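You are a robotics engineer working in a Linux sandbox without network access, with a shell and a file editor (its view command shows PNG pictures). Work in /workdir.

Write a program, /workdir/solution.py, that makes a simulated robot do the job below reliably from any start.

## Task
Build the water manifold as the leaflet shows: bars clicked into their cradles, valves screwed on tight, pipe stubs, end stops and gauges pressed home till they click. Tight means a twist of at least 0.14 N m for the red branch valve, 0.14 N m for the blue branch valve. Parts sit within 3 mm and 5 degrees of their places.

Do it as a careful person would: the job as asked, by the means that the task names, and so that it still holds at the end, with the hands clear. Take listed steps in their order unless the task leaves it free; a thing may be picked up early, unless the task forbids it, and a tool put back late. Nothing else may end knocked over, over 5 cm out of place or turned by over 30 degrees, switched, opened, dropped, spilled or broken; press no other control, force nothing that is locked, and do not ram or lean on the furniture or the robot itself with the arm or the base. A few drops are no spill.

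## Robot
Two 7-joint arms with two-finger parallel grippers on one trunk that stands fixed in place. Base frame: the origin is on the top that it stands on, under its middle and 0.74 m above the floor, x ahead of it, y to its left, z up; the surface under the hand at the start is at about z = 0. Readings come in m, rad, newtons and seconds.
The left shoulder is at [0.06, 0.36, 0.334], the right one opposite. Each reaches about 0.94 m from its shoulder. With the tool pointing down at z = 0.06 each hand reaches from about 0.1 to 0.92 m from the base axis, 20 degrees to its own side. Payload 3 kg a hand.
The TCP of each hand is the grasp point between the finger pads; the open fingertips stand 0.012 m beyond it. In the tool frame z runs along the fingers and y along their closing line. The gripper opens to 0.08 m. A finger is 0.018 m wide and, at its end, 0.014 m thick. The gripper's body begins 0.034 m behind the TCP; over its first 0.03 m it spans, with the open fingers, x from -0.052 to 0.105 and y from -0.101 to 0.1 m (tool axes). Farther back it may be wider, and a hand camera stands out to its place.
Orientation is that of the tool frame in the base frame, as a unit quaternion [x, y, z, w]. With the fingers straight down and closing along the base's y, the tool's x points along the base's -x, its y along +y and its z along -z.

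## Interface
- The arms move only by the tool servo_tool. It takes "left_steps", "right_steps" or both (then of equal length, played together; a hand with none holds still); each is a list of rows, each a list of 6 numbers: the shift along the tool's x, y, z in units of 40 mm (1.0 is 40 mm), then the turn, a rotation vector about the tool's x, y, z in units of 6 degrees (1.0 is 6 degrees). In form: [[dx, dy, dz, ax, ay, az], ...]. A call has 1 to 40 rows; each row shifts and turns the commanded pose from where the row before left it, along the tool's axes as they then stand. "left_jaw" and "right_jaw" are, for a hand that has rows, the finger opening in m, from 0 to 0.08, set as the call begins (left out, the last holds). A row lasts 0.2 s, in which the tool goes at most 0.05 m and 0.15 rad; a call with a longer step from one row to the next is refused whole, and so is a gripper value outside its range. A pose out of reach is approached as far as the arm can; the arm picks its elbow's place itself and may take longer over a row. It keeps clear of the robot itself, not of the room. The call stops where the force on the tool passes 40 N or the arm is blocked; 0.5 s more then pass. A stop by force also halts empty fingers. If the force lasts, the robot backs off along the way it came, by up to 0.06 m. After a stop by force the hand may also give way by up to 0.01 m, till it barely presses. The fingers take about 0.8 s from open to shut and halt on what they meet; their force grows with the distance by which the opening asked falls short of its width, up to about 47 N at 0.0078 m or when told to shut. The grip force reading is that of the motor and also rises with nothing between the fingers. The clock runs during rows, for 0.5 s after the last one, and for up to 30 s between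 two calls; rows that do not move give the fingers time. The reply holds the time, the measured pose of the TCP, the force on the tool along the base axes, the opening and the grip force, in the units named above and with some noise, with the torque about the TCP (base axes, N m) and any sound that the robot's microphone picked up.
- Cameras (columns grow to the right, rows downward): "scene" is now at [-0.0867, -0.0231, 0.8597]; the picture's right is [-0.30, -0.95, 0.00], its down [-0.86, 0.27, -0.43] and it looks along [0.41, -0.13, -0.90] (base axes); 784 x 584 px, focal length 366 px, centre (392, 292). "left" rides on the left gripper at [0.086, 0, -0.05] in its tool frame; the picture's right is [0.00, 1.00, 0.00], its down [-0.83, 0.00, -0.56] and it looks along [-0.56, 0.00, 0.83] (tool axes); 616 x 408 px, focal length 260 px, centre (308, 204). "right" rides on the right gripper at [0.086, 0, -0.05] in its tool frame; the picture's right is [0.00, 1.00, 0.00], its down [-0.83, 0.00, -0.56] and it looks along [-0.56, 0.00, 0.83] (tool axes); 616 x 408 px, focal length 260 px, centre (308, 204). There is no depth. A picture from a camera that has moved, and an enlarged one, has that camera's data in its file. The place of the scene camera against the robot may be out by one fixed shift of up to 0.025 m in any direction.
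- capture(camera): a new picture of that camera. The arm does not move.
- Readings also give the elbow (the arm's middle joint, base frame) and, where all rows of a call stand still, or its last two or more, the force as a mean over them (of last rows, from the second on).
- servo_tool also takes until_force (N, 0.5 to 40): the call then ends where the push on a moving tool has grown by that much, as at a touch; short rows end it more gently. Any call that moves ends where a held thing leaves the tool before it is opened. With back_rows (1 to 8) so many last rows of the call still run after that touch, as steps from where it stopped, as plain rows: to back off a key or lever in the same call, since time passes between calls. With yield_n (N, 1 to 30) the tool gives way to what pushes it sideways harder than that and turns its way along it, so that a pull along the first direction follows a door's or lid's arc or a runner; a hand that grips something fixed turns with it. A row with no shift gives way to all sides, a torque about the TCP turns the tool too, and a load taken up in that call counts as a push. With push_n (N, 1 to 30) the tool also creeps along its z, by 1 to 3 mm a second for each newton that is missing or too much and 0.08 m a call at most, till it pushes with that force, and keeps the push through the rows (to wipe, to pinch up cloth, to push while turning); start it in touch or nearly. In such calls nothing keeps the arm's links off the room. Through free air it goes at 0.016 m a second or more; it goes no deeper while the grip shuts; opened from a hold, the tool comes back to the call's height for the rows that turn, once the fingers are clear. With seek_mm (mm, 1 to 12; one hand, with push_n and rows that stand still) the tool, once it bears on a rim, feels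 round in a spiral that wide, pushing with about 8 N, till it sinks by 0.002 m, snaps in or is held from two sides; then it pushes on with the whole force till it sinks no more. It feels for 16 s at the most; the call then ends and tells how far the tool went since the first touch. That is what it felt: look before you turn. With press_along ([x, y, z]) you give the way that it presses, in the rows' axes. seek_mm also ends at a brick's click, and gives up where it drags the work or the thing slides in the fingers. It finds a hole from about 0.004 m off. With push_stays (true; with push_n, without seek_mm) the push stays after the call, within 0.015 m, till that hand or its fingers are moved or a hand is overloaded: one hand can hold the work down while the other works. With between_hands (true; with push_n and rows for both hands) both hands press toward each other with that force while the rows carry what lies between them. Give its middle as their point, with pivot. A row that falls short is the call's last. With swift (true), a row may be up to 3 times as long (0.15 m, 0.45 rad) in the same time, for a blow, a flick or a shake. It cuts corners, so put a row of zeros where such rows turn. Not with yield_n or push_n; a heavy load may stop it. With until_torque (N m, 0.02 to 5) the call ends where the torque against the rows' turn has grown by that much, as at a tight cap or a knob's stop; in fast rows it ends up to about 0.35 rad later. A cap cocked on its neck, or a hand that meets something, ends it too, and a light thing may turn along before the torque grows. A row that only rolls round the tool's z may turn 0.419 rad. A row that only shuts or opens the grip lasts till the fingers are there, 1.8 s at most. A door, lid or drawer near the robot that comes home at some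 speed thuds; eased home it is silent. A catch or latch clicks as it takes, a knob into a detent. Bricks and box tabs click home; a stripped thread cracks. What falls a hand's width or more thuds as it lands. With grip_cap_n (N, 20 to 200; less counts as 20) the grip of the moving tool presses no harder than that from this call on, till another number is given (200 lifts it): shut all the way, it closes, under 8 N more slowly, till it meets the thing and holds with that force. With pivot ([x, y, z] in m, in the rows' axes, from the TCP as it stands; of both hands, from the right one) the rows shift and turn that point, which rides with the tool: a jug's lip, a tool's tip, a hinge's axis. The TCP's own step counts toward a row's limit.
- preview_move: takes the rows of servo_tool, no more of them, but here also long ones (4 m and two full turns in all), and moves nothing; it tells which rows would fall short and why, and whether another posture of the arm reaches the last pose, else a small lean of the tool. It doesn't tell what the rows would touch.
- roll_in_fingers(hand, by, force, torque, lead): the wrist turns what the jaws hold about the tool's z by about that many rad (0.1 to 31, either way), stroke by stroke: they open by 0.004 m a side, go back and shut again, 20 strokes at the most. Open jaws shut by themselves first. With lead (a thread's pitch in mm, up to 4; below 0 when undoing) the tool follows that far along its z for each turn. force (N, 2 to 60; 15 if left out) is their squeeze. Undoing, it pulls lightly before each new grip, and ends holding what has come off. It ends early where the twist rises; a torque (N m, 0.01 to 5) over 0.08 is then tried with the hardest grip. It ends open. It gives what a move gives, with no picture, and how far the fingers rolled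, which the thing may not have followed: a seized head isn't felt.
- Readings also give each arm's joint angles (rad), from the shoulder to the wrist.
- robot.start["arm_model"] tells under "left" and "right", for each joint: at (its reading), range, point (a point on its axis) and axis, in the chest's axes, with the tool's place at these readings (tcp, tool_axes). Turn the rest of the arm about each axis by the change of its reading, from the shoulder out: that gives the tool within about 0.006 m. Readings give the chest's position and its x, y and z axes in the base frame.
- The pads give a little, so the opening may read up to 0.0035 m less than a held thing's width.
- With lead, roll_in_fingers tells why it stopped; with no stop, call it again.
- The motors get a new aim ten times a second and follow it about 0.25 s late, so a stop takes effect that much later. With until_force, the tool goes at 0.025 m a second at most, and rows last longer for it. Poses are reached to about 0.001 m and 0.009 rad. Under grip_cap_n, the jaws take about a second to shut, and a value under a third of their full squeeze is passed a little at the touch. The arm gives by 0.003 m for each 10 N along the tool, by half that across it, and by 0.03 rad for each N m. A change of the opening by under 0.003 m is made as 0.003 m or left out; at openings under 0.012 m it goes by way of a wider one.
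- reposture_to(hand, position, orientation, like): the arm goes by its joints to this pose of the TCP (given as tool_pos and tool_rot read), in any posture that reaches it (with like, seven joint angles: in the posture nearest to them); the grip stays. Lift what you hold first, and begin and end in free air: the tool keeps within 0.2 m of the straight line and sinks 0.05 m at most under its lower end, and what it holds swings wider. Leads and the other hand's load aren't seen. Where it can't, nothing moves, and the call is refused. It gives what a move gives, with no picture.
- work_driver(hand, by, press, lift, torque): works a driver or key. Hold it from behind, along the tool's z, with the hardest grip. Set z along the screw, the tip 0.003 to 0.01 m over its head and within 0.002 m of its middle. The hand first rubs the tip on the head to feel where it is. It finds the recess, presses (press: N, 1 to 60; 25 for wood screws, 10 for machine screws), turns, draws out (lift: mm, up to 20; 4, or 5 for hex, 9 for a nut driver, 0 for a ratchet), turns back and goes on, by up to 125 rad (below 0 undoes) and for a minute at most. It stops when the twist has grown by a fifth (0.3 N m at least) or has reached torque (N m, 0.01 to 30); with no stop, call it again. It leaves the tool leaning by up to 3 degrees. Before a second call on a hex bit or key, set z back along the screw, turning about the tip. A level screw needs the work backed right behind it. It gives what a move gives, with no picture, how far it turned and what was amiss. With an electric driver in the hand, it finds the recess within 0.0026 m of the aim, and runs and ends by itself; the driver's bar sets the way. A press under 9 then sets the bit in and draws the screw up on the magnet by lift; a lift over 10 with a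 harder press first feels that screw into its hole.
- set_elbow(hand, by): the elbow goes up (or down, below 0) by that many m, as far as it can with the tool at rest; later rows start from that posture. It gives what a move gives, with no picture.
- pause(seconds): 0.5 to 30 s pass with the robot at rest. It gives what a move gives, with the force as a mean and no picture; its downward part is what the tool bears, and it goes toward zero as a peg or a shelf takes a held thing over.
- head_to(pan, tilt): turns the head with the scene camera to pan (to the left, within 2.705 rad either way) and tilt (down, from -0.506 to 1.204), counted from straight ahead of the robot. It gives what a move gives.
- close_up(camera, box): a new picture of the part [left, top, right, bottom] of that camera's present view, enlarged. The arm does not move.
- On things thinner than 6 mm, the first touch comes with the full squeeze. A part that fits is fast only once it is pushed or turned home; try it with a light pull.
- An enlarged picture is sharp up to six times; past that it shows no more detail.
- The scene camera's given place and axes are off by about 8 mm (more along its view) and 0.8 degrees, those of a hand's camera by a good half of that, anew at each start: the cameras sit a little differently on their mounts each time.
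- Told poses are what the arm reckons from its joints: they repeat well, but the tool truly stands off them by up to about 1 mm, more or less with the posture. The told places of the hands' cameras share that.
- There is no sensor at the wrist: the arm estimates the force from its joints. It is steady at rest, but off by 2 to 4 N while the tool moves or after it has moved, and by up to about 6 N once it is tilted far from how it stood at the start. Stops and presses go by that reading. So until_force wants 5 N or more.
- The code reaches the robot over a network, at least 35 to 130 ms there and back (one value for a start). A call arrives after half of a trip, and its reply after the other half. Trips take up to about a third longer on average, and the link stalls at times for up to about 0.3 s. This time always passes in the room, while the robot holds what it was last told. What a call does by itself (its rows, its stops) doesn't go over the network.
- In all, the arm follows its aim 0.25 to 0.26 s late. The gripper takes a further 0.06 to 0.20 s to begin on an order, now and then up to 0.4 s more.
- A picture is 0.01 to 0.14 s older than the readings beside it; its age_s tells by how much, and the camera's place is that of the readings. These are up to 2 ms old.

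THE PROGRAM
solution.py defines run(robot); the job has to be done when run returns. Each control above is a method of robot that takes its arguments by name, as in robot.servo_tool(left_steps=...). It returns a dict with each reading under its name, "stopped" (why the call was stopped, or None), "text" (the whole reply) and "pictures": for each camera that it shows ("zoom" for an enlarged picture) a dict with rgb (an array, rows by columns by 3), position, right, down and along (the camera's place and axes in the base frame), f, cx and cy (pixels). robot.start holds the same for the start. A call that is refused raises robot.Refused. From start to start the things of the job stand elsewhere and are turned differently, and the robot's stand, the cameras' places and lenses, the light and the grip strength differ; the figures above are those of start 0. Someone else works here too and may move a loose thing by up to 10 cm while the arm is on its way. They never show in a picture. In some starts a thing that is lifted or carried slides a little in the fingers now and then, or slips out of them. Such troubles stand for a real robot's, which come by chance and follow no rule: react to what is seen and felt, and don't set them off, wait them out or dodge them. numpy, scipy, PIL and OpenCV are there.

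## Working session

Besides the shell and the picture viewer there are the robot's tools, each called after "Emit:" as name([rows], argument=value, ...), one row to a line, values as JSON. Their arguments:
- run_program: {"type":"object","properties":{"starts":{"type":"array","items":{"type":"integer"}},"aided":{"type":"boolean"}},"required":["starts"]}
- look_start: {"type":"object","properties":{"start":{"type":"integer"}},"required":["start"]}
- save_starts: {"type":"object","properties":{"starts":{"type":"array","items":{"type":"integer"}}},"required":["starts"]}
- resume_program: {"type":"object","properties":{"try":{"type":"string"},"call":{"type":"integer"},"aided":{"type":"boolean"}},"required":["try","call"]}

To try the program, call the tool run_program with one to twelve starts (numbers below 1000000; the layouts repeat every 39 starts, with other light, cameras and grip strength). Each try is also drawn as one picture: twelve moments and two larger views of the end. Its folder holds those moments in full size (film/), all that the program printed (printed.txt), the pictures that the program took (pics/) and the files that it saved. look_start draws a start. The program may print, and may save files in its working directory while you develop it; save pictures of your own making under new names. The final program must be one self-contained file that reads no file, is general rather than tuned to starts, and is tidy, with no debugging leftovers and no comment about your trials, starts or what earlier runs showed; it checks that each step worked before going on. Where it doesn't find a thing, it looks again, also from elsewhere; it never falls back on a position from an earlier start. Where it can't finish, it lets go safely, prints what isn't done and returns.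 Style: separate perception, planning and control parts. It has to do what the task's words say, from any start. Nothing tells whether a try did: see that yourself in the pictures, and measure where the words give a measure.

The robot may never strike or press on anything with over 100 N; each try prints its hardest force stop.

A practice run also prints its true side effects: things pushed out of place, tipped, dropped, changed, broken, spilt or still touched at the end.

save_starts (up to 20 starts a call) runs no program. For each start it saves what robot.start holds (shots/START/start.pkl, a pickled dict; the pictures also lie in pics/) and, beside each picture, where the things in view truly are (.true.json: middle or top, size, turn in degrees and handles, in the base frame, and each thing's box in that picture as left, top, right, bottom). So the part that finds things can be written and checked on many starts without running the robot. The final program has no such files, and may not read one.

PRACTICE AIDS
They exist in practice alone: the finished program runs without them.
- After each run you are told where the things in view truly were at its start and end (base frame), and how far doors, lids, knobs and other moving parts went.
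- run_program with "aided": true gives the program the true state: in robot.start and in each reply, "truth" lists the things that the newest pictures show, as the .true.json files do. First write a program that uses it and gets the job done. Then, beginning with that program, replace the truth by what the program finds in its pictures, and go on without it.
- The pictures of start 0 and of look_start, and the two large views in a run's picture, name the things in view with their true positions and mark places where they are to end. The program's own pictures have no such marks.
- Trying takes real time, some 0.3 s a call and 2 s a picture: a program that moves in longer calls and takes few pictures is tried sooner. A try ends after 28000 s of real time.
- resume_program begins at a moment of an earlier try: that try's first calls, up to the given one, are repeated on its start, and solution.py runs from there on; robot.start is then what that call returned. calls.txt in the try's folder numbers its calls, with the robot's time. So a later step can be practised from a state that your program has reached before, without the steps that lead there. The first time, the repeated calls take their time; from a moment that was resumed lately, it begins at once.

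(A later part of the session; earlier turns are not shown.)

```bash
cd /workdir && cat src/26_find.py src/30_scene.py
```

```text
# ======================================================================================
# Perception: finding things
# ======================================================================================

class Sheet:
    """A view laid flat on a level just above the bench, for matching stencils of the parts."""
    CELL, LEVEL, PAD = 2 * MM, 0.02, 130

    def __init__(self, view, area, known, see_through=False):
        self.eye, self.origin = view.eye, np.asarray(area[0]) - self.PAD * self.CELL
        x, y = np.meshgrid(*(np.arange(a, b, self.CELL) for a, b in zip(*area)))
        points = np.stack([x, y, np.full_like(x, self.LEVEL)], -1)
        share = view.sample(view.project(points)) * (view.shows(points) & view.steep(points))[..., None]
        self.share = np.pad(share, ((self.PAD, self.PAD), (self.PAD, self.PAD), (0, 0)))
        for thing in known:
            self.blank(thing, see_through and thing.kind != "leaflet")

    def cells(self, points):
        """Where points appear on the sheet."""
        ray = points - self.eye
        on_level = self.eye + ray * (self.LEVEL - self.eye[2]) / np.minimum(ray[..., 2:], -0.01)
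        return (on_level[..., :2] - self.origin) / self.CELL

    def blank(self, thing, own_colours=False):
        """Wipes a thing off the sheet, or only the colours that it may show itself."""
        shown = {WOOD: [], BRASS: [BRASS, WHITE], RED: [RED, BRASS], BLUE: [BLUE, WHITE]} if own_colours else {}
        for solid in thing.shape.solids:
            ring = cv2.convexHull(self.cells(carry(thing.pose, solid.corners)).round().astype(np.int32))
            mask = np.zeros(self.share.shape[:2], np.uint8)
            cv2.fillConvexPoly(mask, ring, 1)
            cv2.polylines(mask, [ring], True, 1, 2)
            self.share[mask > 0] *= ~np.isin(range(7), shown.get(solid.colour, range(7)))

    def stencil(self, shape, pose, colours):
        """Weights for each colour, with a rim that should not show it, and the corner cell."""
        corners = [carry(pose, s.corners) for s in shape.solids]
        cells = [self.cells(c) for c in corners]
        low = np.concatenate(cells).min(0).astype(int) - 4
        size = np.concatenate(cells).max(0).astype(int) + 5 - low
        label = np.zeros(size[::-1] * 2, np.uint8)
        for k in np.argsort([-np.linalg.norm(c.mean(0) - self.eye) for c in corners]):
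            ring = cv2.convexHull((cells[k] - low + 0.25).astype(np.float32) * 2)
            cv2.fillConvexPoly(label, (ring * 16).astype(np.int32), int(shape.colours[k]), shift=4)
        rim = cv2.dilate(label, np.ones((11, 11))).astype(bool) & ~cv2.dilate(label, np.ones((3, 3))).astype(bool)
        weights = np.stack([TELLING[c] * (label == c) - 0.6 / len(colours) * rim for c in colours], -1)
        return cv2.resize(weights.astype(np.float32), size.tolist(), interpolation=cv2.INTER_AREA), low

    def matches(self, kind, colour, rests, low, high):
        """For each way of resting, the best place with the middle between two cells: (gain, thing, rest)."""
        shape = shape_of(kind, colour)
        colours = [c for c in set(shape.colours) if TELLING[c] > 0]
        middle = (low + high) // 2
        place = self.origin + middle * self.CELL
        x0, y0 = np.maximum(low - self.PAD, 0)
        evidence = (self.share[y0:high[1] + self.PAD, x0:high[0] + self.PAD] @ LIKENESS[colours].T).clip(-1, 1)
        found = []
        for rest in rests:
            best = (0.0, None, rest)
            for yaw in np.arange(0, rest.turns - 1e-6, rest.step):
                pose = shift(*place) @ spin(EZ, yaw) @ rest.pose
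                weights, corner = self.stencil(shape, pose, colours)
                x, y = corner + low - middle - (x0, y0)
                width, height = weights.shape[1::-1] + high - low
                window = evidence[max(y, 0):y + height, max(x, 0):x + width]
                if window.shape[:2] == (height, width):
                    _, score, _, at = cv2.minMaxLoc(cv2.matchTemplate(window, weights, cv2.TM_CCORR))
                    gain = score - 0.35 * np.abs(weights).sum()
                    if gain > best[0]:
                        best = (gain, Thing(kind, colour, shift(*(at + low - middle) * self.CELL) @ pose), rest)
            if best[1]:
                found.append(best)
        return found

    def blobs(self, colours):
        """Patches of these colours: first cell, last cell, and the area of each colour (m2)."""
        mask = (self.share[..., colours].sum(-1) > 0.5).astype(np.uint8)
        mask = cv2.morphologyEx(mask, cv2.MORPH_CLOSE, np.ones((3, 3)))
        count, labels, stats, _ = cv2.connectedComponentsWithStats(cv2.morphologyEx(mask, cv2.MORPH_OPEN, np.ones((3, 3))))
        for k in range(1, count):
            x, y, w, h, cells = stats[k]
            if cells >= 40:
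                inside = cv2.dilate((labels[y - 3:y + h + 3, x - 3:x + w + 3] == k).astype(np.uint8), np.ones((7, 7)))
                areas = self.share[y - 3:y + h + 3, x - 3:x + w + 3][inside > 0].sum(0) * self.CELL ** 2
                yield np.array([x, y]), np.array([x + w, y + h]), areas

    def guesses(self, kinds):
        """Explains the sheet's coloured patches by things of these kinds: lists of rivals, the best first."""
        colours = list({c for kind in kinds for c in shape_of(*kind).colours if TELLING[c] > 0})
        found, tried = [], set()
        for _ in range(5):
            for low, high, areas in [b for b in self.blobs(colours) if (*b[0], *b[1]) not in tried]:
                matches = sorted((m for kind, colour in kinds if could_be(kind, colour, areas)
                                  for m in self.matches(kind, colour, rest_poses(kind), low, high)), key=lambda m: -m[0])
                if not matches:
                    tried.add((*low, *high))
                    continue
                rivals = []
                for gain, thing, rest in matches[:4]:
                    if (high - low).max() * self.CELL > 2 * thing.shape.radius + 0.04:
                        cell = ((thing.middle[:2] - self.origin) / self.CELL).astype(int)
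                        closer = self.matches(thing.kind, thing.colour, [rest], cell - 8, cell + 8)
                        thing = closer[0][1] if closer else thing
                    rivals += [thing] * int(gain > 0.55 * matches[0][0])
                found.append(rivals)
                self.blank(rivals[0])
        return found


def could_be(kind, colour, areas):
    """Whether a patch holds enough of the colours that a kind of thing must show (mm2)."""
    needs = {"board": {WOOD: 15000}, "rack": {WOOD: 2000}, "bar": {BRASS: 2000, colour: 300},
             "valve": {BRASS: 250, colour: 50}, "end stop": {BRASS: 200}, "gauge": {}}.get(kind, {colour: 400})
    if kind == "gauge" and areas[WHITE] < 300 * MM ** 2:
        needs = {BRASS: 200}
    return all(areas[c] > a * MM ** 2 for c, a in needs.items())


def overlap(a, b):
    """Whether two things would take up the same room; a stub may stand in a rack."""
    if np.linalg.norm(a.middle - b.middle) > a.shape.radius + b.shape.radius:
        return False
    if "rack" in (a.kind, b.kind) and (a.racked or b.racked):
        return False
    points = np.r_[a.shape.points, a.shape.cores]
    return b.shape.distance(carry(inverse(b.pose) @ a.pose, points)).min() < -4.5 * MM


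def merit(thing, views, others, least):
    """How much of the pictures a thing explains; 0 unless one of them bears it out this well."""
    ratings = [agreement(thing, [view], others) for view in views]
    if max(score * (shown > 0.3) for score, _, shown in ratings) < least:
        return 0.0
    if min(score * (shown > 0.7) for score, _, shown in ratings) < -0.5:
        return 0.0
    odd = thing.axis[2] < -0.5 or (thing.kind in ROUND and thing.axis[2] < 0.9)
    rolled = thing.kind == "valve" and abs(thing.pose[2, 0]) > 0.3
    gains = [(score - 0.2) * size / ((view.eye - thing.middle) ** 2).sum() for view, (score, size, _) in zip(views, ratings)]
    return (0.8 if odd else 0.9 if rolled else 1.0) * sum(gains)


def choose(rated, known):
    """The best of some rated things that have room beside each other and the known ones."""
    found = []
    for gain, thing in sorted(rated, key=lambda r: -r[0]):
        if gain > 0 and not any(overlap(thing, o) for o in known + found):
            found.append(thing)
    return found


def discover(views, kinds, known, area, former=()):
    """The things of some kinds (with their colours) beside the known ones; former ones may stay."""
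    rated = []
    for thing in former:
        fit_on_bench(thing, views, known + list(former))
        trust = 1.02 if thing.kind == "bar" else 1.08  # only its small studs tell which way up a bar is
        rated.append((trust * merit(thing, views, known + list(former), 0.25), thing))
    for view in views:
        guesses = Sheet(view, area, known).guesses(kinds)
        for thing in itertools.chain(*guesses):
            others = known + [rivals[0] for rivals in guesses if not overlap(rivals[0], thing)]
            support = fit_on_bench(thing, [view], others)
            if support > (0.5 if thing.kind == "gauge" else 0.25) and within(thing.middle, area, 0.01):
                rated.append((merit(thing, views, others, 0.55), thing))
    found = choose(rated, known)
    return [t for k, t in enumerate(found) if t in former or merit(t, views, known + found[:k], 0.4) > 0]


def find_board(view, known):
    """The board in a view, told from other wood by its cradles; None if it isn't there."""
    for board in discover([view], [("board", WOOD)], known, ((0.05, -0.6), (0.6, 0.6))):
        score, _, shown = agreement(Thing("board", WOOD, board.pose, Shape(board.shape.solids[1:])), [view], known)
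        if score > 0.5 and shown > 0.45:
            return board
    return None


def find_stray(kind, colour, views, known, area):
    """A part that has fallen onto other things, and may lie at any height and slope; None if there is none."""
    def fitness(thing):
        score, size, _ = agreement(thing, views, known)
        return (score - 0.2) * size
    starts, rated = [], []
    for view in views:
        for guess in itertools.chain(*Sheet(view, area, known, see_through=True).guesses([(kind, colour)])):
            ray = (view.eye - guess.middle) / (view.eye - guess.middle)[2]
            raised_guesses = [Thing(kind, colour, shift(*height * ray) @ guess.pose) for height in np.arange(0, 0.1, 0.012)]
            starts.append(max(((fitness(t), t) for t in raised_guesses), key=lambda r: r[0]))
    for _, start in sorted(starts, key=lambda r: -r[0])[:6]:
        across = unit(np.cross(start.pose[:3, 0] if kind == "bar" else start.axis, EZ) + 1e-6 * EX)
        for slope in np.array([0, 1, -1]) * (10 if kind == "bar" else 35) * DEG:
            thing = Thing(kind, colour, spin(across, slope, start.middle) @ start.pose)
            support = fit_freely(thing, views, known)
            if support > 0.3 and thing.points[:, 2].min() > -4 * MM:
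                rated.append((support * merit(thing, views, known, 0.5), thing))
    return next(iter(choose(rated, known)), None)


def at_rest(kind, pose, floor):
    """The pose in which a thing comes to rest on a level floor, let go just above it."""
    def tilt(rest):
        up = rest.pose[2, :3]
        return np.arccos(np.clip(up @ pose[2, :3], -1, 1)) if kind not in ROUND else abs(np.arccos(up[2]) - np.arccos(pose[2, 2].clip(-1, 1)))
    shape, rest = shape_of(kind, RED), min(rest_poses(kind), key=tilt)
    middle = carry(pose, shape.middle)
    along = np.argmin(np.abs(rest.pose[2, :3])) if abs(rest.pose[2, 2]) > 0.9 else 2
    yaw = heading(pose[:3, along]) - heading(rest.pose[:3, along])
    return shift(*middle[:2], floor) @ spin(EZ, yaw) @ rest.pose


def stubs_in(rack, views, known, former):
    """The stubs in a rack's holes, new ones taken for short; former ones stay unless the pictures deny them."""
    views, found = [view for view in views if view.true_to_colour(rack)], []
    for x in RACK_HOLES:
        rivals = {colour: Thing("short stub", colour, rack.pose @ shift(x, 0, RACK_FLOOR)) for colour in ROWS}
        same = next((stub for stub in former if overlap(stub, rivals[RED])), None)
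        others = known + without(former, same)
        score, _, shown = agreement(rivals[same.colour], views, others) if same else (-1, 0, 1)
        if score > -0.3 or shown < 0.4:
            same.pose = rivals[RED].pose
            found.append(same)
        elif views:
            found += choose([(merit(stub, views, others, 0.5), stub) for stub in rivals.values()], known)
    return found


def told_by_length(stubs, colour, views, known):
    """The racked stubs of one colour, the long one being that whose upper end the pictures bear out best."""
    def gain(stub):
        usable = [view for view in views if view.true_to_colour(stub)]
        score, size, _ = agreement(Thing("long stub", colour, stub.pose, upper_end), usable, known + short)
        return (score - 0.5) * size + 150 * MM ** 2 * (stub.kind == "long stub")
    upper_end = Shape([rod(colour, 8, *np.array(list(LENGTHS.values())) / MM)], 3 * MM)
    short = [Thing("short stub", stub.colour, stub.pose) for stub in stubs]
    stubs = [stub for stub in stubs if stub.colour == colour]
    left, tallest = PARTS - Counter((t.kind, t.colour) for t in known), max(stubs, key=gain, default=None)
    has_long = stubs and left["long stub", colour] and (gain(tallest) > 0 or len(stubs) > left["short stub", colour])
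    kinds = ["long stub" if has_long and stub is tallest else "short stub" for stub in stubs]
    return [stub if stub.kind == kind else Thing(kind, colour, stub.pose) for stub, kind in zip(stubs, kinds)]


def find_leaflet(views, board):
    """The leaflet behind the board: the pose in which its card's rim parts pale from coloured."""
    corners = shape_of("leaflet", WHITE).solids[0].corners[[0, 2, 3, 1]]
    share = np.linspace(0.02, 0.98, 16)[:, None, None]
    rim = corners + share * (np.roll(corners, -1, 0) - corners)
    inward = unit(np.roll(corners, -2, 0) - np.roll(corners, -1, 0))
    best = np.array([board.pose[0, 3] + 0.24, board.pose[1, 3], 0.0])
    for step, counts in ((0.016, (9, 13, 8)), (0.006, (3, 3, 3)), (0.003, (3, 3, 3))):
        tries = best + step * np.array(list(itertools.product(*(range(-n, n + 1) for n in counts)))) * (1, 1, 3)
        poses = frame(rot(EZ, tries[:, 2]), tries * (1, 1, 0))
        inner, outer = (carry(poses, (rim + side * step * inward).reshape(-1, 3)) for side in (1, -1))
        score = np.zeros(len(tries))
        for view in views:
            pale = [view.sample(view.project(p)) @ np.array([0, 0, 0, 0, 0, 1, 0.7]) for p in (inner, outer)]
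            score += ((pale[0] - pale[1]) * (view.shows(inner) & view.shows(outer))).sum(1)
        best = tries[score.argmax()]
    return Thing("leaflet", WHITE, poses[score.argmax()]) if score.max() > 8 else None


# ======================================================================================
# Perception: what is known of the room
# ======================================================================================

class Camera:
    """A hand camera, with what has been learnt of its pose on the tool and of its colours."""

    def __init__(self, picture, tool):
        axes = Rotation.from_matrix(np.transpose([picture["right"], picture["down"], picture["along"]]))
        self.on_tool, self.cast = inverse(tool) @ frame(axes.as_matrix(), picture["position"]), 0.0

    def view(self, shot):
        view = View(shot.picture, shot.tool @ self.on_tool, self.cast)
        fingers = hand_shape(round(shot.opening / MM)).solids[:4]
        view.mask_robot([carry(shot.tool, finger.corners) for finger in fingers], shot.balls)
        return view

    def calibrate(self, far, near, board):
        """Learns from fine shots of the bench and near shots of the board; gives the views of the former."""
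        self.cast = colour_cast([shot.picture for shot in far + near])
        self.on_tool = fit_to_fingers([shot.picture for shot in far], np.mean([shot.opening for shot in far]), self.on_tool)
        views = [self.view(shot) for shot in far + near]
        self.on_tool = fit_to_board(views, board, self.on_tool)
        return views[:len(far)]

    def overhead(self, place, yaws):
        """Tool poses that hold the camera at a place, looking straight down."""
        return frame(rot(EZ, yaws) @ np.diag([1.0, -1.0, -1.0]), place) @ inverse(self.on_tool)


@dataclass
class Shot:
    """A picture, with the pose and the opening of its hand, and the balls that cover the arms."""
    picture: dict
    tool: np.ndarray
    opening: float
    balls: np.ndarray


class Scene:
    """The things in the room: fixed ones, loose ones, and those mounted on the board."""

    def __init__(self, feet):
        self.fixed = [Thing("mast", ANY, np.eye(4))] + [Thing("arm foot", ANY, frame(p=foot)) for foot in feet]
        self.unseen = [Thing(kind, ANY, np.eye(4)) for kind in ("clutter", "back of the bench")]
        self.board, self.loose, self.mounted = None, [], []
        self.bench = np.array([(-0.06, -0.42), (0.8, 0.42)])

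    @property
    def things(self):
        return self.fixed + self.mounted + self.loose

    def set_board(self, board):
        self.board = board
        self.fixed.append(board)
        self.bench = board.pose[:2, 3] + np.array([(-0.375, -0.675), (0.515, 0.675)])

    def area(self, middle, reach):
        """The part of the bench round a place, or all of it."""
        return self.bench if middle is None else np.clip(middle[:2] + np.array([[-reach], [reach]]), *self.bench)

    def update(self, views, middle=None, reach=0.0, held=()):
        """Brings the loose things, or those round one place, up to date with new pictures."""
        def known():
            return self.things + list(held)

        def in_sight(thing):
            usable = [view for view in views if view.true_to_colour(thing)]
            return within(thing.middle, self.area(middle, reach)) and agreement(thing, usable, known())[2] > 0.4
        stubs = [t for t in self.loose if t.racked]
        former = [t for t in self.loose if not t.racked and in_sight(t)]
        self.loose = [t for t in self.loose if t not in former + stubs]
        area = self.area(middle, reach + 0.12)
        self.loose += discover(views, [("rack", WOOD)], known() + stubs, area, [t for t in former if t.kind == "rack"])
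        stubs = [stub for rack in self.loose if rack.kind == "rack" for stub in stubs_in(rack, views, known(), stubs)]
        former = [t for t in former if t.kind != "rack"]
        self.loose += [stub for colour in ROWS for stub in told_by_length(stubs, colour, views, known() + former)]
        self.loose += discover(views, list(PARTS), known(), area, former)

    def confirm(self, thing, views):
        """Fits one loose thing to new pictures, and tells whether they bear it out."""
        support = fit_on_bench(thing, views, self.things)
        if support > 0.35 and not any(view.true_to_colour(thing) for view in views):
            return True
        return merit(thing, views, self.things, 0.25) > 0

    def add_strays(self, views, middle=None, reach=0.0):
        """Seeks the missing parts on top of the other things."""
        for kind, colour in self.missing():
            stray = find_stray(kind, colour, views, self.things, self.area(middle, reach))
            self.loose += [stray] if stray else []

    def missing(self):
        return PARTS - Counter((t.kind, t.colour) for t in self.things)

    def on_board(self, thing):
        return self.board.shape.distance(carry(inverse(self.board.pose), [(*thing.middle[:2], BOARD_TOP / 2)]))[0] < 0
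```

```bash
cd /workdir && cat src/42_room.py src/44_station.py src/46_grasp.py
```

```text
# ======================================================================================
# Planning: free ways for an arm
# ======================================================================================

AMPLE = 30 * MM  # more clearance than this is not worked out
LINK_MARGIN = 12 * MM  # the links keep this much farther off than the hand
SELF_MARGIN = 22 * MM  # the robot keeps this far from itself
ROUND_FOOT = Shape([rod(ANY, 99, 0, 250)], 8 * MM)  # and lets no hand this near to an arm's foot


@dataclass
class Load:
    """What a hand is like on a way: its opening, and the thing in it with its pose in the tool's frame."""
    opening: float
    thing: Thing = None
    hold: np.ndarray = None

    def shape(self):
        return hand_shape(round(self.opening / MM))

    def points(self):
        points = self.thing.shape.points
        return carry(self.hold, points[::1 + len(points) // 300])


def apart(links, tools, load, theirs):
    """Room that an arm's links, hand and load have from other balls of the robot, less the margins."""
    spans = np.linalg.norm(links[:, :, None, :3] - theirs[:, None, :, :3], axis=-1)
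    free = (spans - links[:, :, None, 3] - theirs[:, None, :, 3]).min((1, 2)) - SELF_MARGIN
    middles = ((theirs[..., :3] - tools[:, None, :3, 3]) @ tools[:, :3, :3]).reshape(-1, 3)
    distance = load.shape.distance(middles) - SELF_MARGIN
    if load.thing:
        distance = np.minimum(distance, load.thing.shape.distance(carry(inverse(load.hold), middles)) - LINK_MARGIN)
    return np.minimum(free, (distance.reshape(len(tools), -1) - theirs[..., 3]).min(1))


class Room:
    """What one arm has to keep clear of; the other arm may stand in any of several postures."""

    def __init__(self, arm, things, other_balls, bench):
        self.arm, self.other_balls, self.bench = arm, other_balls, bench
        self.points = np.concatenate([t.points for t in things])
        self.tree = KDTree(self.points)
        self.hand_points = np.concatenate([self.points] + [ROUND_FOOT.points + arm.foot * (1, side, 1) for side in (1, -1)])

    def hand_clearance(self, tools, load):
        """Room between the hand and the things, and between the hand and the bench, for each pose."""
        corners = carry(tools, load.shape.corners)
        low, high = corners.min(1) - AMPLE, corners.max(1) + AMPLE
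        points = self.hand_points[((self.hand_points > low.min(0)) & (self.hand_points < high.max(0))).all(1)]
        free = np.full(len(tools), AMPLE)
        for k, T in enumerate(tools):
            near = points[((points > low[k]) & (points < high[k])).all(1)]
            near = (near - T[:3, 3]) @ T[:3, :3]
            near = near[(np.abs(near - load.shape.middle) < np.ptp(load.shape.corners, axis=0) / 2 + AMPLE).all(1)]
            if len(near):
                free[k] = min(AMPLE, load.shape.distance(near).min())
        return free, corners[..., 2].min(1)

    def nearest(self, points, limit=AMPLE):
        return np.minimum(self.tree.query(points, distance_upper_bound=limit)[0], limit)

    def link_clearance(self, q, load):
        """Room round the links, and between the hand and the robot, less the margins."""
        balls, tools = self.arm.balls(q), self.arm.tool_pose(q)
        links = balls[:, :-len(HAND_BALLS)]
        far = links[:, self.arm.ball_links[:links.shape[1]] >= 2]
        free = (self.nearest(far[..., :3], 0.11) - far[..., 3]).min(1)
        (_, y0), (x1, y1) = self.bench
        outer = balls[:, self.arm.ball_links >= 2]
        x, y, z, r = np.moveaxis(outer, -1, 0)
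        beside = np.maximum(np.minimum(y1 + 0.1 - y, y - y0 + 0.1), np.minimum(z - 0.35, y - y0 + 0.33))
        free = np.minimum.reduce([free, (np.minimum(x1 + 0.02 - x, beside) - r).min(1), (far[..., 2] - far[..., 3]).min(1)])
        from_other = np.full(len(q), -np.inf)
        for theirs in self.other_balls:
            near = from_other < AMPLE
            if near.any():
                from_other[near] = np.maximum(from_other[near], apart(links[near], tools[near], load, theirs[None]))
        from_trunk = apart(links[:, len(ARM_BALLS) - 6:], tools, load, balls[:, self.arm.ball_links <= 1])
        return np.minimum.reduce([free - LINK_MARGIN, from_other, from_trunk])

    def clearance(self, q, load):
        tools = self.arm.tool_pose(q)
        free = [*self.hand_clearance(tools, load), self.link_clearance(q, load)]
        if load.thing:
            points = carry(tools, load.points)
            free += [self.nearest(points).min(1) - 2 * MM, points[..., 2].min(1)]
        return np.minimum.reduce(free)


class Router:
    """Finds a way in joint space that keeps well clear, save near its two ends."""
    WANTED = 24 * MM

    def __init__(self, room, load, start, goal):
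        self.room, self.arm, self.load, self.start, self.goal = room, room.arm, load, start, goal
        ends = np.array([start, goal])
        self.end_tools = self.arm.tool_pose(ends)
        self.end_free = room.clearance(ends, load) - 2 * MM
        self.most_tilt = max(np.arccos(-self.end_tools[:, 2, 2].clip(-1, 1)).max() + 0.3, 1.2)
        self.known = {}

    def steps(self, a, b):
        n = int(np.abs(b - a) @ (0.7, 0.7, 0.5, 0.5, 0.25, 0.25, 0.13) / 0.016) + 2
        return a + np.linspace(0, 1, n)[:, None] * (b - a)

    def free(self, a, b):
        key = a.tobytes() + b.tobytes()
            q = self.steps(a, b)
            self.known[key] = self.all_free(q[len(q) // 2 % 5::5]) and self.all_free(q)

    def all_free(self, q):
        tools = self.arm.tool_pose(q)
        from_ends = np.linalg.norm(tools[:, None, :3, 3] - self.end_tools[:, :3, 3], axis=-1)
        wanted = np.minimum((self.end_free + 0.15 * np.maximum(from_ends - 0.05, 0)).min(1), self.WANTED)
        if self.load.thing:
            over_bench = within(tools[:, :3, 3], self.room.bench)
            if not over_bench.all() or np.arccos(-tools[:, 2, 2].clip(-1, 1)).max() > self.most_tilt:
                return False
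        return bool((self.room.clearance(q, self.load) >= wanted).all())

    def ladder(self, q):
        """A posture, and the same with the tool raised ever higher."""
        rungs, tool = [q], self.arm.tool_pose(q)
        for height in (0.04, 0.08, 0.13, 0.19, 0.26):
            rungs.append(self.arm.follow(rungs[-1][None], raised(tool, height)[None])[0][0])
            if not self.free(rungs[-2], rungs[-1]):
                return rungs[:-1]
        return rungs

    def route(self):
        """Postures from the start to the goal, or None."""
        if self.free(self.start, self.goal):
            return [self.start, self.goal]
        up, down = self.ladder(self.start), self.ladder(self.goal)
        pairs = sorted(itertools.product(range(len(up)), range(len(down))), key=lambda p: sum(p) + max(p))
        for i, j in pairs:
            if self.free(up[i], down[j]):
                return self.shorten(up[:i + 1] + down[j::-1])
        for i, j in pairs[::3]:
            middle = (up[i] + down[j]) / 2
            for q2, q4 in ((0.0, 2.3), (-0.4, 2.3), (-0.6, 2.0)):
                via = np.array([middle[0], q2, 0, q4, 0, np.pi - q4 - q2, middle[6]])
                if self.free(up[i], via) and self.free(via, down[j]):
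                    return self.shorten(up[:i + 1] + [via] + down[j::-1])
        return self.grow(up, down)

    def grow(self, up, down):
        """Grows a random tree from each end till the two meet."""
        random = np.random.default_rng(0)
        trees = [[ladder[:k + 1] for k in range(len(ladder))] for ladder in (up, down)]
        for k in range(500):
            ours, theirs = trees[k % 2], trees[1 - k % 2]
            share = random.random(7)
            aim = share * self.start + (1 - share) * self.goal + random.normal(0, 0.6, 7)
            aim = aim.clip(self.arm.low + 0.05, self.arm.high - 0.05)
            path = min(ours, key=lambda p: np.linalg.norm(p[-1] - aim))
            q = path[-1] + (aim - path[-1]) * min(1, random.uniform(0.2, 1) / np.linalg.norm(aim - path[-1]))
            if self.free(path[-1], q):
                ours.append(path + [q])
                other = min(theirs, key=lambda p: np.linalg.norm(p[-1] - q))
                if self.free(q, other[-1]):
                    whole = ours[-1] + other[::-1]
                    return self.shorten(whole[::-1] if k % 2 else whole)
        return None

    def shorten(self, path):
        short, k = [path[0]], 0
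        while k < len(path) - 1:
            k = next(j for j in range(len(path) - 1, k, -1) if j == k + 1 or self.free(path[k], path[j]))
            short.append(path[k])
        return short


# ======================================================================================
# Planning: where a hand can work
# ======================================================================================

@dataclass
class Station:
    """A tool pose to work at, the posture there, and the one from which the hand comes straight down."""
    hand: str
    tool: np.ndarray
    lift: float
    low: np.ndarray
    posture: np.ndarray
    cost: float

    @property
    def hover(self):
        return raised(self.tool, self.lift)


def crowding(room, tools, load, lift, least=1.4 * MM):
    """What it costs to bring the hand down to these poses past the things; inf where it can't."""
    cost = np.zeros(len(tools))
    for height in np.r_[0, np.arange(0.02, lift + 0.019, 0.02)]:
        ok = np.flatnonzero(np.isfinite(cost))
        if len(ok):
            free, over_bench = room.hand_clearance(raised(tools[ok], height), load)
            tight = np.where((free > least) & (over_bench > 1.2 * MM), 5 * np.exp(-(free - 2 * MM) / (4 * MM)), np.inf)
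            cost[ok] = np.maximum(cost[ok], tight)
    return cost


def stations(room, tools, load, lift, now):
    """The best station for each tool pose, or None; `now` is the arm's present posture."""
    arm, best = room.arm, [None] * len(tools)
    costs = crowding(room, tools, load, lift)
    usable = np.flatnonzero(np.isfinite(costs))
    if not len(usable):
        return best
    index, q = arm.postures(tools[usable])
    keep = arm.margin(q) > 0.03
    index, q = usable[index[keep]], q[keep]
    travel = 0.03 * ((q - now) ** 2 @ (2, 2, 2, 1, 1, 1, 0.3))
    order = np.lexsort((arm.strain(q) + travel, index))
    index, q, travel = index[order], q[order], travel[order]
    rank = np.arange(len(index)) - np.searchsorted(index, index)
    for first, last in ((0, 2), (2, 8), (8, 32)):
        chosen = np.flatnonzero((rank >= first) & (rank < last) & np.array([b is None for b in best])[index])
        posture, worst = q[chosen], np.zeros(len(chosen))
        for height in np.linspace(0, lift, int(lift / 0.03) + 2):
            if not len(chosen):
                break
            posture, reached = arm.follow(posture, raised(tools[index[chosen]], height))
            free = room.link_clearance(posture, load)
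            worst = np.maximum(worst, arm.strain(posture) + 3 * np.exp(-np.maximum(free, 0) / (10 * MM)))
            ok = reached & (arm.margin(posture) > 0.02) & (free > 0)
            chosen, posture, worst = chosen[ok], posture[ok], worst[ok]
        for k, low, high, cost in zip(index[chosen], q[chosen], posture, worst + travel[chosen] + costs[index[chosen]]):
            if best[k] is None or cost < best[k].cost:
                best[k] = Station(arm.hand, tools[k], lift, low, high, cost)
    return best


def cheapest(options):
    return min((o for o in options if o is not None), key=lambda o: o.cost, default=None)


# ======================================================================================
# Planning: ways to take hold
# ======================================================================================

# How high on a part's axis the TCP lies when it takes the part from above, and the width there.
TOP_GRIPS = {"bar": (41.5 * MM, 20 * MM), "valve": (57 * MM, 24.5 * MM), "short stub": (60 * MM, 16 * MM),
             "long stub": (90 * MM, 16 * MM), "end stop": (18 * MM, 24.8 * MM), "gauge": (33 * MM, 42 * MM)}
LEANS = np.array([0, 15, -15, 30, -30, 45]) * DEG
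RIGHTING_LEANS = np.array([44, 39, 48, -28, -23, -31]) * DEG
TIP_GAP = 2.2 * MM  # the fingertips keep this far above what a thing rests on


@dataclass
class Grasp:
    """A tool pose in which a hand takes a thing as it rests."""
    tool: np.ndarray
    width: float
    cost: float
    lifts: bool = True  # if not, it is only good for sliding the thing
    hold: np.ndarray = None  # the thing's pose in the tool's frame, once the pads have squared it

    @property
    def opening(self):
        return min(self.width + 13 * MM, 80 * MM)


def standing(thing):
    return bool(thing.axis[2] > 0.9)


def finger_reach(lean):
    """How far the fingertips of a leaning hand stand below its TCP, and beside it."""
    c, s = np.cos(lean), abs(np.sin(lean))
    return 12 * MM * c + 9 * MM * s, 12 * MM * s + 9 * MM * c


def grasp_at(place, floor, yaw, lean, width, cost):
    """A grasp with the hand leant toward the yaw (which lifts its camera) and its fingertips above a floor."""
    height = max(place[2], floor + finger_reach(lean)[0] + TIP_GAP)
    return Grasp(frame(pointing_down(yaw) @ rot(EY, lean), (*place[:2], height)), width, cost)


def grasps_from_above(thing, floor):
    """Grasps of the upper end of a thing that stands on either end."""
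    height, width = TOP_GRIPS[thing.kind]
    leans, cost = LEANS, 0.0
    if thing.kind == "bar":
        floor, cost = floor + BAR_TOP - 0.5 * MM, 3.0
    elif not standing(thing):
        height, width = 5 * MM, 30 * MM if thing.kind == "valve" else 24.8 * MM
        leans = np.r_[LEANS, 50 * DEG, 58 * DEG]
    place = carry(thing.pose, height * EZ)
    return [grasp_at(place, floor, yaw, lean, width, cost + 5 * abs(lean)) for lean in leans for yaw in ALL_ROUND]


def grasps_across(thing, floor, place, width, direction, cost):
    """Grasps whose fingers close square to a direction."""
    return [grasp_at(carry(thing.pose, place), floor, heading(direction) + turn, lean, width, cost + 5 * abs(lean))
            for turn in (0, np.pi) for lean in LEANS]


def righting_grasps(thing, floor):
    """Grasps of a lying thing's top end, leant so that a quarter turn of the hand stands it up."""
    height, width = TOP_GRIPS[thing.kind]
    found = []
    for lean in RIGHTING_LEANS:
        beside = finger_reach(lean)[1]
        along = {"bar": BAR_TOP + 2 * MM + beside, "valve": 45.8 * MM + beside, "end stop": 22 * MM}.get(thing.kind, height)
        found.append(grasp_at(carry(thing.pose, along * EZ), floor, heading(thing.axis) + np.pi * (lean < 0), lean,
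                              width, 4 * abs(lean - (44 if lean > 0 else -28) * DEG) + (lean < 0)))
    return found


def bar_grasps(bar, floor):
    found = grasps_from_above(bar, floor) if standing(bar) else righting_grasps(bar, floor)
    for x in np.array([0, 20, -20, 40, -40, 55, -55, 80, -80, 103, -103]) * MM:
        from_stud = abs((x + STUD_PITCH / 2) % STUD_PITCH - STUD_PITCH / 2)
        width = STUD_TOP if from_stud < 12 * MM and not standing(bar) else BAR_TOP
        place = (x, 0, 18 * MM if standing(bar) else width / 2)
        if standing(bar) or not 5 * MM < from_stud < 22 * MM:
            for grasp in grasps_across(bar, floor, place, width, bar.pose[:3, 0], min(abs(x) / 0.028, 2.5) ** 2):
                grasp.lifts = abs(x) < 0.06
                found.append(grasp)
    return found


def lying_grasps(thing, floor):
    height, width = TOP_GRIPS[thing.kind]
    length = thing.shape.corners[:, 2].max()
    found = righting_grasps(thing, floor)
    place = (0, 0, height if thing.kind in ("valve", "gauge") else length / 2)
    found += grasps_across(thing, floor, place, width, thing.axis, 1)
    if thing.kind == "valve":
        found += grasps_across(thing, floor, (0, 0, 1.5 * MM), 31 * MM, thing.axis, 2)
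        if abs(thing.pose[2, 0]) < 0.3:
            found += grasps_across(thing, floor, (5.6 * MM, 0, 28 * MM), 37 * MM, thing.axis, 1)
    sideways = np.cross(thing.axis, EZ)
    for aside in (0, 4 * MM, -4 * MM) if length < 72 * MM else ():
        place = length / 2 * EZ + aside * sideways @ thing.pose[:3, :3]
        found += grasps_across(thing, floor, place, length, sideways, 1.5 + 200 * abs(aside))
    return found


def grasps(thing):
    """All the ways to take a thing, whatever stands round it."""
    ways = bar_grasps if thing.kind == "bar" else grasps_from_above if abs(thing.axis[2]) > 0.8 else lying_grasps
    found = ways(thing, thing.points[:, 2].min())
    for grasp in found:
        hold = inverse(grasp.tool) @ thing.pose
        axis = hold[:3, 2]
        grasp.hold = turn_onto(axis, axis * (EY if abs(axis[1]) > 0.7 else 1 - EY)) @ hold
    return found
```

```bash
cd /workdir && cat src/00_head.py src/10_solids.py src/12_parts.py
```

```text
"""Builds the water manifold of the leaflet with a two-armed robot."""
import functools
import itertools
from collections import Counter
from dataclasses import dataclass, replace

import cv2
import numpy as np
from scipy.spatial import ConvexHull, KDTree
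from scipy.spatial.transform import Rotation

MM = 0.001
DEG = np.pi / 180
HANDS = ("left", "right")
EX, EY, EZ = np.eye(3)
ALL_ROUND = np.arange(24) * 15 * DEG


def other(hand):
    return HANDS[hand == "left"]


# ======================================================================================
# Geometry
# ======================================================================================

def without(things, thing):
    return [t for t in things if t is not thing]


def unit(v):
    v = np.asarray(v, float)
    return v / np.maximum(np.linalg.norm(v, axis=-1, keepdims=True), 1e-12)


def wrap(angle):
    return (angle + np.pi) % (2 * np.pi) - np.pi


def rot(axis, angle):
    """Rotation matrices about one unit axis, for one angle or an array of them."""
    k = np.array([[0, -axis[2], axis[1]], [axis[2], 0, -axis[0]], [-axis[1], axis[0], 0]])
    a = np.asarray(angle, float)[..., None, None]
    return np.eye(3) + np.sin(a) * k + (1 - np.cos(a)) * (k @ k)


def frame(R=np.eye(3), p=(0, 0, 0)):
    """4 x 4 poses from rotations and positions."""
    R, p = np.asarray(R, float), np.asarray(p, float)
    T = np.zeros(np.broadcast_shapes(R.shape[:-2], p.shape[:-1]) + (4, 4))
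    T[..., :3, :3], T[..., :3, 3], T[..., 3, 3] = R, p, 1
    return T


def shift(x=0.0, y=0.0, z=0.0):
    return frame(p=(x, y, z))


def spin(axis, angle, point=(0, 0, 0)):
    """Poses that turn about the line through a point."""
    R = rot(axis, angle)
    return frame(R, np.asarray(point, float) - R @ np.asarray(point, float))


def turn_onto(u, v):
    """The least turn that brings one direction onto another."""
    return spin(unit(np.cross(u, v)), np.arccos(np.clip(unit(u) @ unit(v), -1, 1)))


def twist(v):
    """The pose of a small step: three shifts and a rotation vector."""
    return frame(Rotation.from_rotvec(v[3:]).as_matrix(), v[:3])


def inverse(T):
    Rt = np.swapaxes(T[..., :3, :3], -1, -2)
    return frame(Rt, -(Rt @ T[..., :3, 3:])[..., 0])


def carry(T, points):
    """Points (n x 3, or a single one) moved by one pose or a stack of poses."""
    points = np.asarray(points, float)
    if points.ndim == 1:
        return T[..., :3, :3] @ points + T[..., :3, 3]
    return points @ np.swapaxes(T[..., :3, :3], -1, -2) + T[..., None, :3, 3]


def rotvec(R):
    return Rotation.from_matrix(R).as_rotvec()


def gap(A, B):
    """Distance and angle between two poses."""
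    return np.linalg.norm(A[:3, 3] - B[:3, 3]), np.linalg.norm(rotvec(A[:3, :3].T @ B[:3, :3]))


def between(A, B, n):
    """n poses on the straight way from A to B, the last being B."""
    s = np.arange(1, n + 1)[:, None] / n
    turn = Rotation.from_rotvec(s * rotvec(A[:3, :3].T @ B[:3, :3])).as_matrix()
    return frame(A[:3, :3] @ turn, A[:3, 3] + s * (B[:3, 3] - A[:3, 3]))


def within(points, area, margin=0.0):
    """Whether points lie over an area, given by two corners, and this far from its edge."""
    xy = np.asarray(points)[..., :2]
    return ((xy > np.add(area[0], margin)) & (xy < np.subtract(area[1], margin))).all(-1)


def heading(v):
    return np.arctan2(v[1], v[0])


def flat(angle):
    return np.array([np.cos(angle), np.sin(angle), 0.0])


def pointing_down(yaw):
    """Tool axes with the fingers straight down; the hand camera looks toward the yaw."""
    return rot(EZ, yaw) @ np.diag([-1.0, 1.0, -1.0])


def raised(T, height):
    return shift(z=height) @ T


# ======================================================================================
# Shapes (built in mm, kept in m)
# ======================================================================================

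BENCH, WOOD, BRASS, RED, BLUE, WHITE, GREY = range(7)
ANY = 7  # a surface whose colour tells nothing


class Solid:
    """A convex body of one colour."""

    def __init__(self, colour, corners):
        self.colour, self.corners = colour, np.asarray(corners, float) * MM
        hull = ConvexHull(self.corners)
        self.planes = np.unique(hull.equations.round(7) + 0.0, axis=0)
        self.faces = self.corners[hull.simplices]

    def surface(self, spacing):
        """Points all over the surface, those on the rims of the faces first."""
        rims, inside = [self.corners], []
        for face in self.faces:
            n = int(np.linalg.norm(face - np.roll(face, 1, 0), axis=1).max() / spacing) + 2
            i, j = np.triu_indices(n + 1)
            weights = np.c_[i, j - i, n - j] / n
            rims.append(weights[weights.min(1) == 0] @ face)
            inside.append(weights[weights.min(1) > 0] @ face)
        return np.concatenate(rims + inside)


def box(colour, x, y, z, pose=np.eye(4)):
    return Solid(colour, carry(pose, list(itertools.product(x, y, z))))


def lathe(colour, profile, sides=24, pose=np.eye(4)):
    """A body of revolution about z from (radius, z) pairs."""
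    a = np.arange(sides) * 2 * np.pi / sides
    rings = [np.stack([r * np.cos(a), r * np.sin(a), np.full(sides, z)], -1) for r, z in profile]
    return Solid(colour, carry(pose, np.concatenate(rings)))


def rod(colour, radius, z0, z1, sides=24, pose=np.eye(4)):
    return lathe(colour, [(radius, z0), (radius, z1)], sides, pose)


class Shape:
    """A set of solids that move together."""

    def __init__(self, solids, spacing=4 * MM):
        self.solids, self.spacing = solids, spacing
        self.colours = np.array([s.colour for s in solids])
        self.corners = np.concatenate([s.corners for s in solids])
        self.middle = (self.corners.min(0) + self.corners.max(0)) / 2
        self.radius = np.linalg.norm(self.corners - self.middle, axis=1).max()
        most = max(len(s.planes) for s in solids)
        self.planes = np.array([np.resize(s.planes, (most, 4)) for s in solids])

    def points(self):
        """Evenly spread points of the surface."""
        points = np.concatenate([s.surface(self.spacing) for s in self.solids])
        return points[np.unique(np.floor(points / self.spacing), axis=0, return_index=True)[1]]

    def cores(self):
        """Points well inside the solids."""
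        return np.concatenate([0.3 * s.corners[::1 + len(s.corners) // 12] + 0.7 * s.corners.mean(0) for s in self.solids])

    def distance(self, points):
        """How far points in the shape's frame lie outside it; near its edges this errs low."""
        heights = self.planes[..., :3] @ points.T + self.planes[..., 3:]
        return heights.max(1).min(0)

    def hit(self, origin, rays):
        """Distance along each unit ray to each solid, inf where it misses."""
        slope = self.planes[..., :3] @ rays.T
        height = (self.planes[..., :3] @ origin + self.planes[..., 3])[..., None]
        t = -height / np.where(np.abs(slope) < 1e-9, 1e-9, slope)
        enter = np.where(slope < -1e-9, t, -np.inf).max(1)
        leave = np.where(slope < -1e-9, np.inf, t).min(1)
        return np.where((enter < leave) & (enter > 0), enter, np.inf).T


# ======================================================================================
# The things of the job
# ======================================================================================

ROWS = {RED: -47.3 * MM, BLUE: 47.3 * MM}  # the bars' places across the board
BOARD_TOP, CRADLE_FLOOR = 12 * MM, 20 * MM
STUD_PITCH = 80 * MM
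BAR_TOP, STUD_TOP, VALVE_TOP = 28 * MM, 40 * MM, 58 * MM
RACK_HOLES, RACK_FLOOR, RACK_TOP = (-60 * MM, 0.0, 60 * MM), 5 * MM, 25 * MM
LENGTHS = {"short stub": 70 * MM, "long stub": 100 * MM}
PARTS = Counter({("end stop", BRASS): 4, ("gauge", WHITE): 2, **{
    (kind, colour): count for colour in ROWS for kind, count in
    (("bar", 1), ("valve", 3), ("short stub", 2), ("long stub", 1))}})
ROUND = ("short stub", "long stub", "end stop", "gauge")
ON_SIDE = spin(EY, np.pi / 2)  # lays a thing's z along x


def board_shape():
    solids = [box(WOOD, (-88.3, 88.3), (-150, 150), (0, 12))]
    for (colour, x), end in itertools.product(ROWS.items(), (1, -1)):
        at = shift(x / MM)
        solids += [box(colour, (-19, 19), (end * 90.8, end * 120.4), (12, 19.5), at),
                   box(colour, (-19, 19), (end * 116, end * 120.4), (19.5, 30.3), at)]
        solids += [box(colour, (side * 14.8, side * 19), (end * 90.8, end * 116), (19.5, 35), at) for side in (1, -1)]
    return Shape(solids, 5 * MM)


def bar_shape(colour):
    ends = (-114, -50, -30, 30, 50, 114)
    section = [(side * y, 14 + up * z) for y, z in ((14, 11.5), (13.3, 13.3), (11.5, 14)) for side in (1, -1) for up in (1, -1)]
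    solids = [Solid(colour if k % 2 else BRASS, [(x, y, z) for x in ends[k:k + 2] for y, z in section]) for k in range(5)]
    return Shape(solids + [rod(BRASS, 10.25, 28, 40, 16, shift(x)) for x in (-80, 0, 80)])


def valve_shape(colour):
    """The lever stands out along x."""
    return Shape([rod(BRASS, 16.17, 0, 14, 6), rod(BRASS, 12.9, 14, 39), rod(BRASS, 12, 39, 53.3),
                  rod(colour, 12.6, 53.3, 58), rod(BRASS, 9.6, 57, 58.1),
                  rod(ANY, 8, 57.5, 58.2, 12), rod(ANY, 10.5, -0.05, 1, 12),
                  rod(BRASS, 4.2, 12, 18, 8, shift(z=28) @ ON_SIDE),
                  Solid(colour, [(x, y * (5 - cut), 28 + z * (15.3 - cut)) for x, cut in
                                 ((18, 1.2), (19.3, 0), (22.9, 0), (24.2, 1.2)) for y in (1, -1) for z in (1, -1)])])


def leaflet_shape():
    """The card, which faces -x, and the room that its easel takes."""
    card = box(WHITE, (0, 1), (-214, 214), (0, 306), shift(z=2) @ spin(EY, 30 * DEG))
    easel = Solid(ANY, [(x, y, z) for x, z in ((2, 0), (155, 265), (170, 0)) for y in (-212, 212)])
    return Shape([card, easel], 8 * MM)


def arm_foot_shape():
    """The fixed foot of an arm with the column above it, a little larger than it is."""
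    plate = [(x, side * y, z) for x, y in ((78, 20), (60, 55), (10, 83), (-60, 100), (-160, 66))
             for side in (1, -1) for z in (0, 25)]
    hood = lathe(ANY, [(74, 0), (74, 60), (64, 145)], 16).corners / MM
    return Shape([Solid(ANY, np.r_[plate, hood, [(-130, 55, 115), (-130, -55, 115)]]), rod(ANY, 63, 145, 250, 16)], 7 * MM)


def mast_shape():
    """The post of the scene camera, with room for its head."""
    neck = Solid(ANY, [(x, y, z) for front, z in ((42, 70), (16, 220)) for x in (-170, front) for y in (-40, 40)])
    return Shape([rod(ANY, 54, 0, 70, 12), neck, box(ANY, (-170, 20), (-40, 40), (220, 700)),
                  box(ANY, (-200, 40), (-130, 130), (700, 960))], 12 * MM)


@functools.cache
def shape_of(kind, colour):
    if kind in LENGTHS:
        length = LENGTHS[kind] / MM
        return Shape([rod(colour, 8, 0, length), rod(ANY, 6, -0.02, 1, 12), rod(ANY, 6, length - 1, length + 0.02, 12)], 3 * MM)
    return {"board": board_shape,
            "leaflet": leaflet_shape,
            "arm foot": arm_foot_shape,
            "mast": mast_shape,
            "clutter": lambda: Shape([box(ANY, (-60, 840), (-950, 950), (105, 110))], 25 * MM),
            "back of the bench": lambda: Shape([Solid(ANY, [(x, y, z) for y in (-620, 620) for x, z in
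                                                            ((500, 110), (590, 275), (840, 275))])], 25 * MM),
            "bar": lambda: bar_shape(colour),
            "valve": lambda: valve_shape(colour),
            "rack": lambda: Shape([box(WOOD, (-85.3, 85.3), (-22.8, 22.8), (0, 24.5))]),
            "end stop": lambda: Shape([rod(ANY, 12.4, 0, 3.5), lathe(BRASS, [(12.3, 3.5), (12.4, 22.5), (10.2, 25)])]),
            "gauge": lambda: Shape([rod(ANY, 12.4, 0, 3.5), rod(BRASS, 12.2, 3.5, 25), rod(ANY, 20.9, 25, 39),
                                    rod(WHITE, 20.5, 39, 40)])}[kind]()


@dataclass
class Rest:
    """A way to rest on the bench, with the range of its distinct turns and a step through them."""
    pose: np.ndarray
    turns: float
    step: float


@functools.cache
def rest_poses(kind):
    def resting(turn, turns=2 * np.pi, step=15 * DEG):
        shape = shape_of(kind, RED)
        x, y, _ = carry(turn, shape.middle)
        return Rest(shift(-x, -y, -carry(turn, shape.corners)[:, 2].min()) @ turn, turns, step)
    upright, over = np.eye(4), spin(EX, np.pi)
    if kind == "bar":
        return [resting(upright, np.pi, 4 * DEG), resting(spin(EX, np.pi / 2), step=4 * DEG)]
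    if kind == "valve":
        return [resting(upright, step=30 * DEG), resting(over, step=30 * DEG)] + [
            resting(ON_SIDE @ spin(EZ, roll * DEG)) for roll in (90, -90, 150, -150, 60, -60)]
    if kind in LENGTHS:
        return [resting(ON_SIDE, np.pi, 8 * DEG), resting(upright, DEG)]
    if kind in ("end stop", "gauge"):
        tilt = spin(EY, -19 * DEG if kind == "gauge" else 0)
        return [resting(upright, DEG), resting(over, DEG), resting(tilt @ ON_SIDE, step=20 * DEG)]
    return [resting(upright, np.pi, 5 * DEG) if kind == "rack" else resting(upright, step=6 * DEG)]


@dataclass(eq=False)
class Thing:
    """Something in the room, with its pose in the base frame."""
    kind: str
    colour: int
    pose: np.ndarray
    shape: Shape = None

    def __post_init__(self):
        self.shape = self.shape or shape_of(self.kind, self.colour)

    def __str__(self):
        return {RED: "red ", BLUE: "blue "}.get(self.colour, "") + self.kind

    @property
    def middle(self):
        return carry(self.pose, self.shape.middle)

    @property
    def axis(self):
        return self.pose[:3, 2]

    @property
    def points(self):
        return carry(self.pose, self.shape.points)

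    @property
    def racked(self):
        return self.kind in LENGTHS and self.axis[2] > 0.9 and self.pose[2, 3] > RACK_FLOOR / 2


@functools.cache
def hand_shape(opening_mm):
    """The gripper in the tool's frame: two fingers, body, box and camera."""
    solids = []
    for side in (1, -1):
        def finger(outline):
            return Solid(ANY, [(x * half, side * (opening_mm / 2 + y), z) for half, y, z in outline for x in (1, -1)])
        solids += [finger([(9, y, z) for y in (0, 14.3) for z in (-6, 12)]),
                   finger([(9.5, 4, -6), (9.5, 15.5, -2), (10.5, 26.5, -20), (10.5, 26.5, -34), (10.5, 9, -34)])]
    return Shape(solids + [box(ANY, (-21, 21), (-104, 104), (-112, -34)), box(ANY, (-53, -21), (-17, 17), (-82, -44)),
                           box(ANY, (21, 80), (-6, 6), (-100, -68)),
                           box(ANY, (-13, 13), (-15, 15), (-13, 13), shift(93, 0, -66) @ spin(EY, -34 * DEG))])
```

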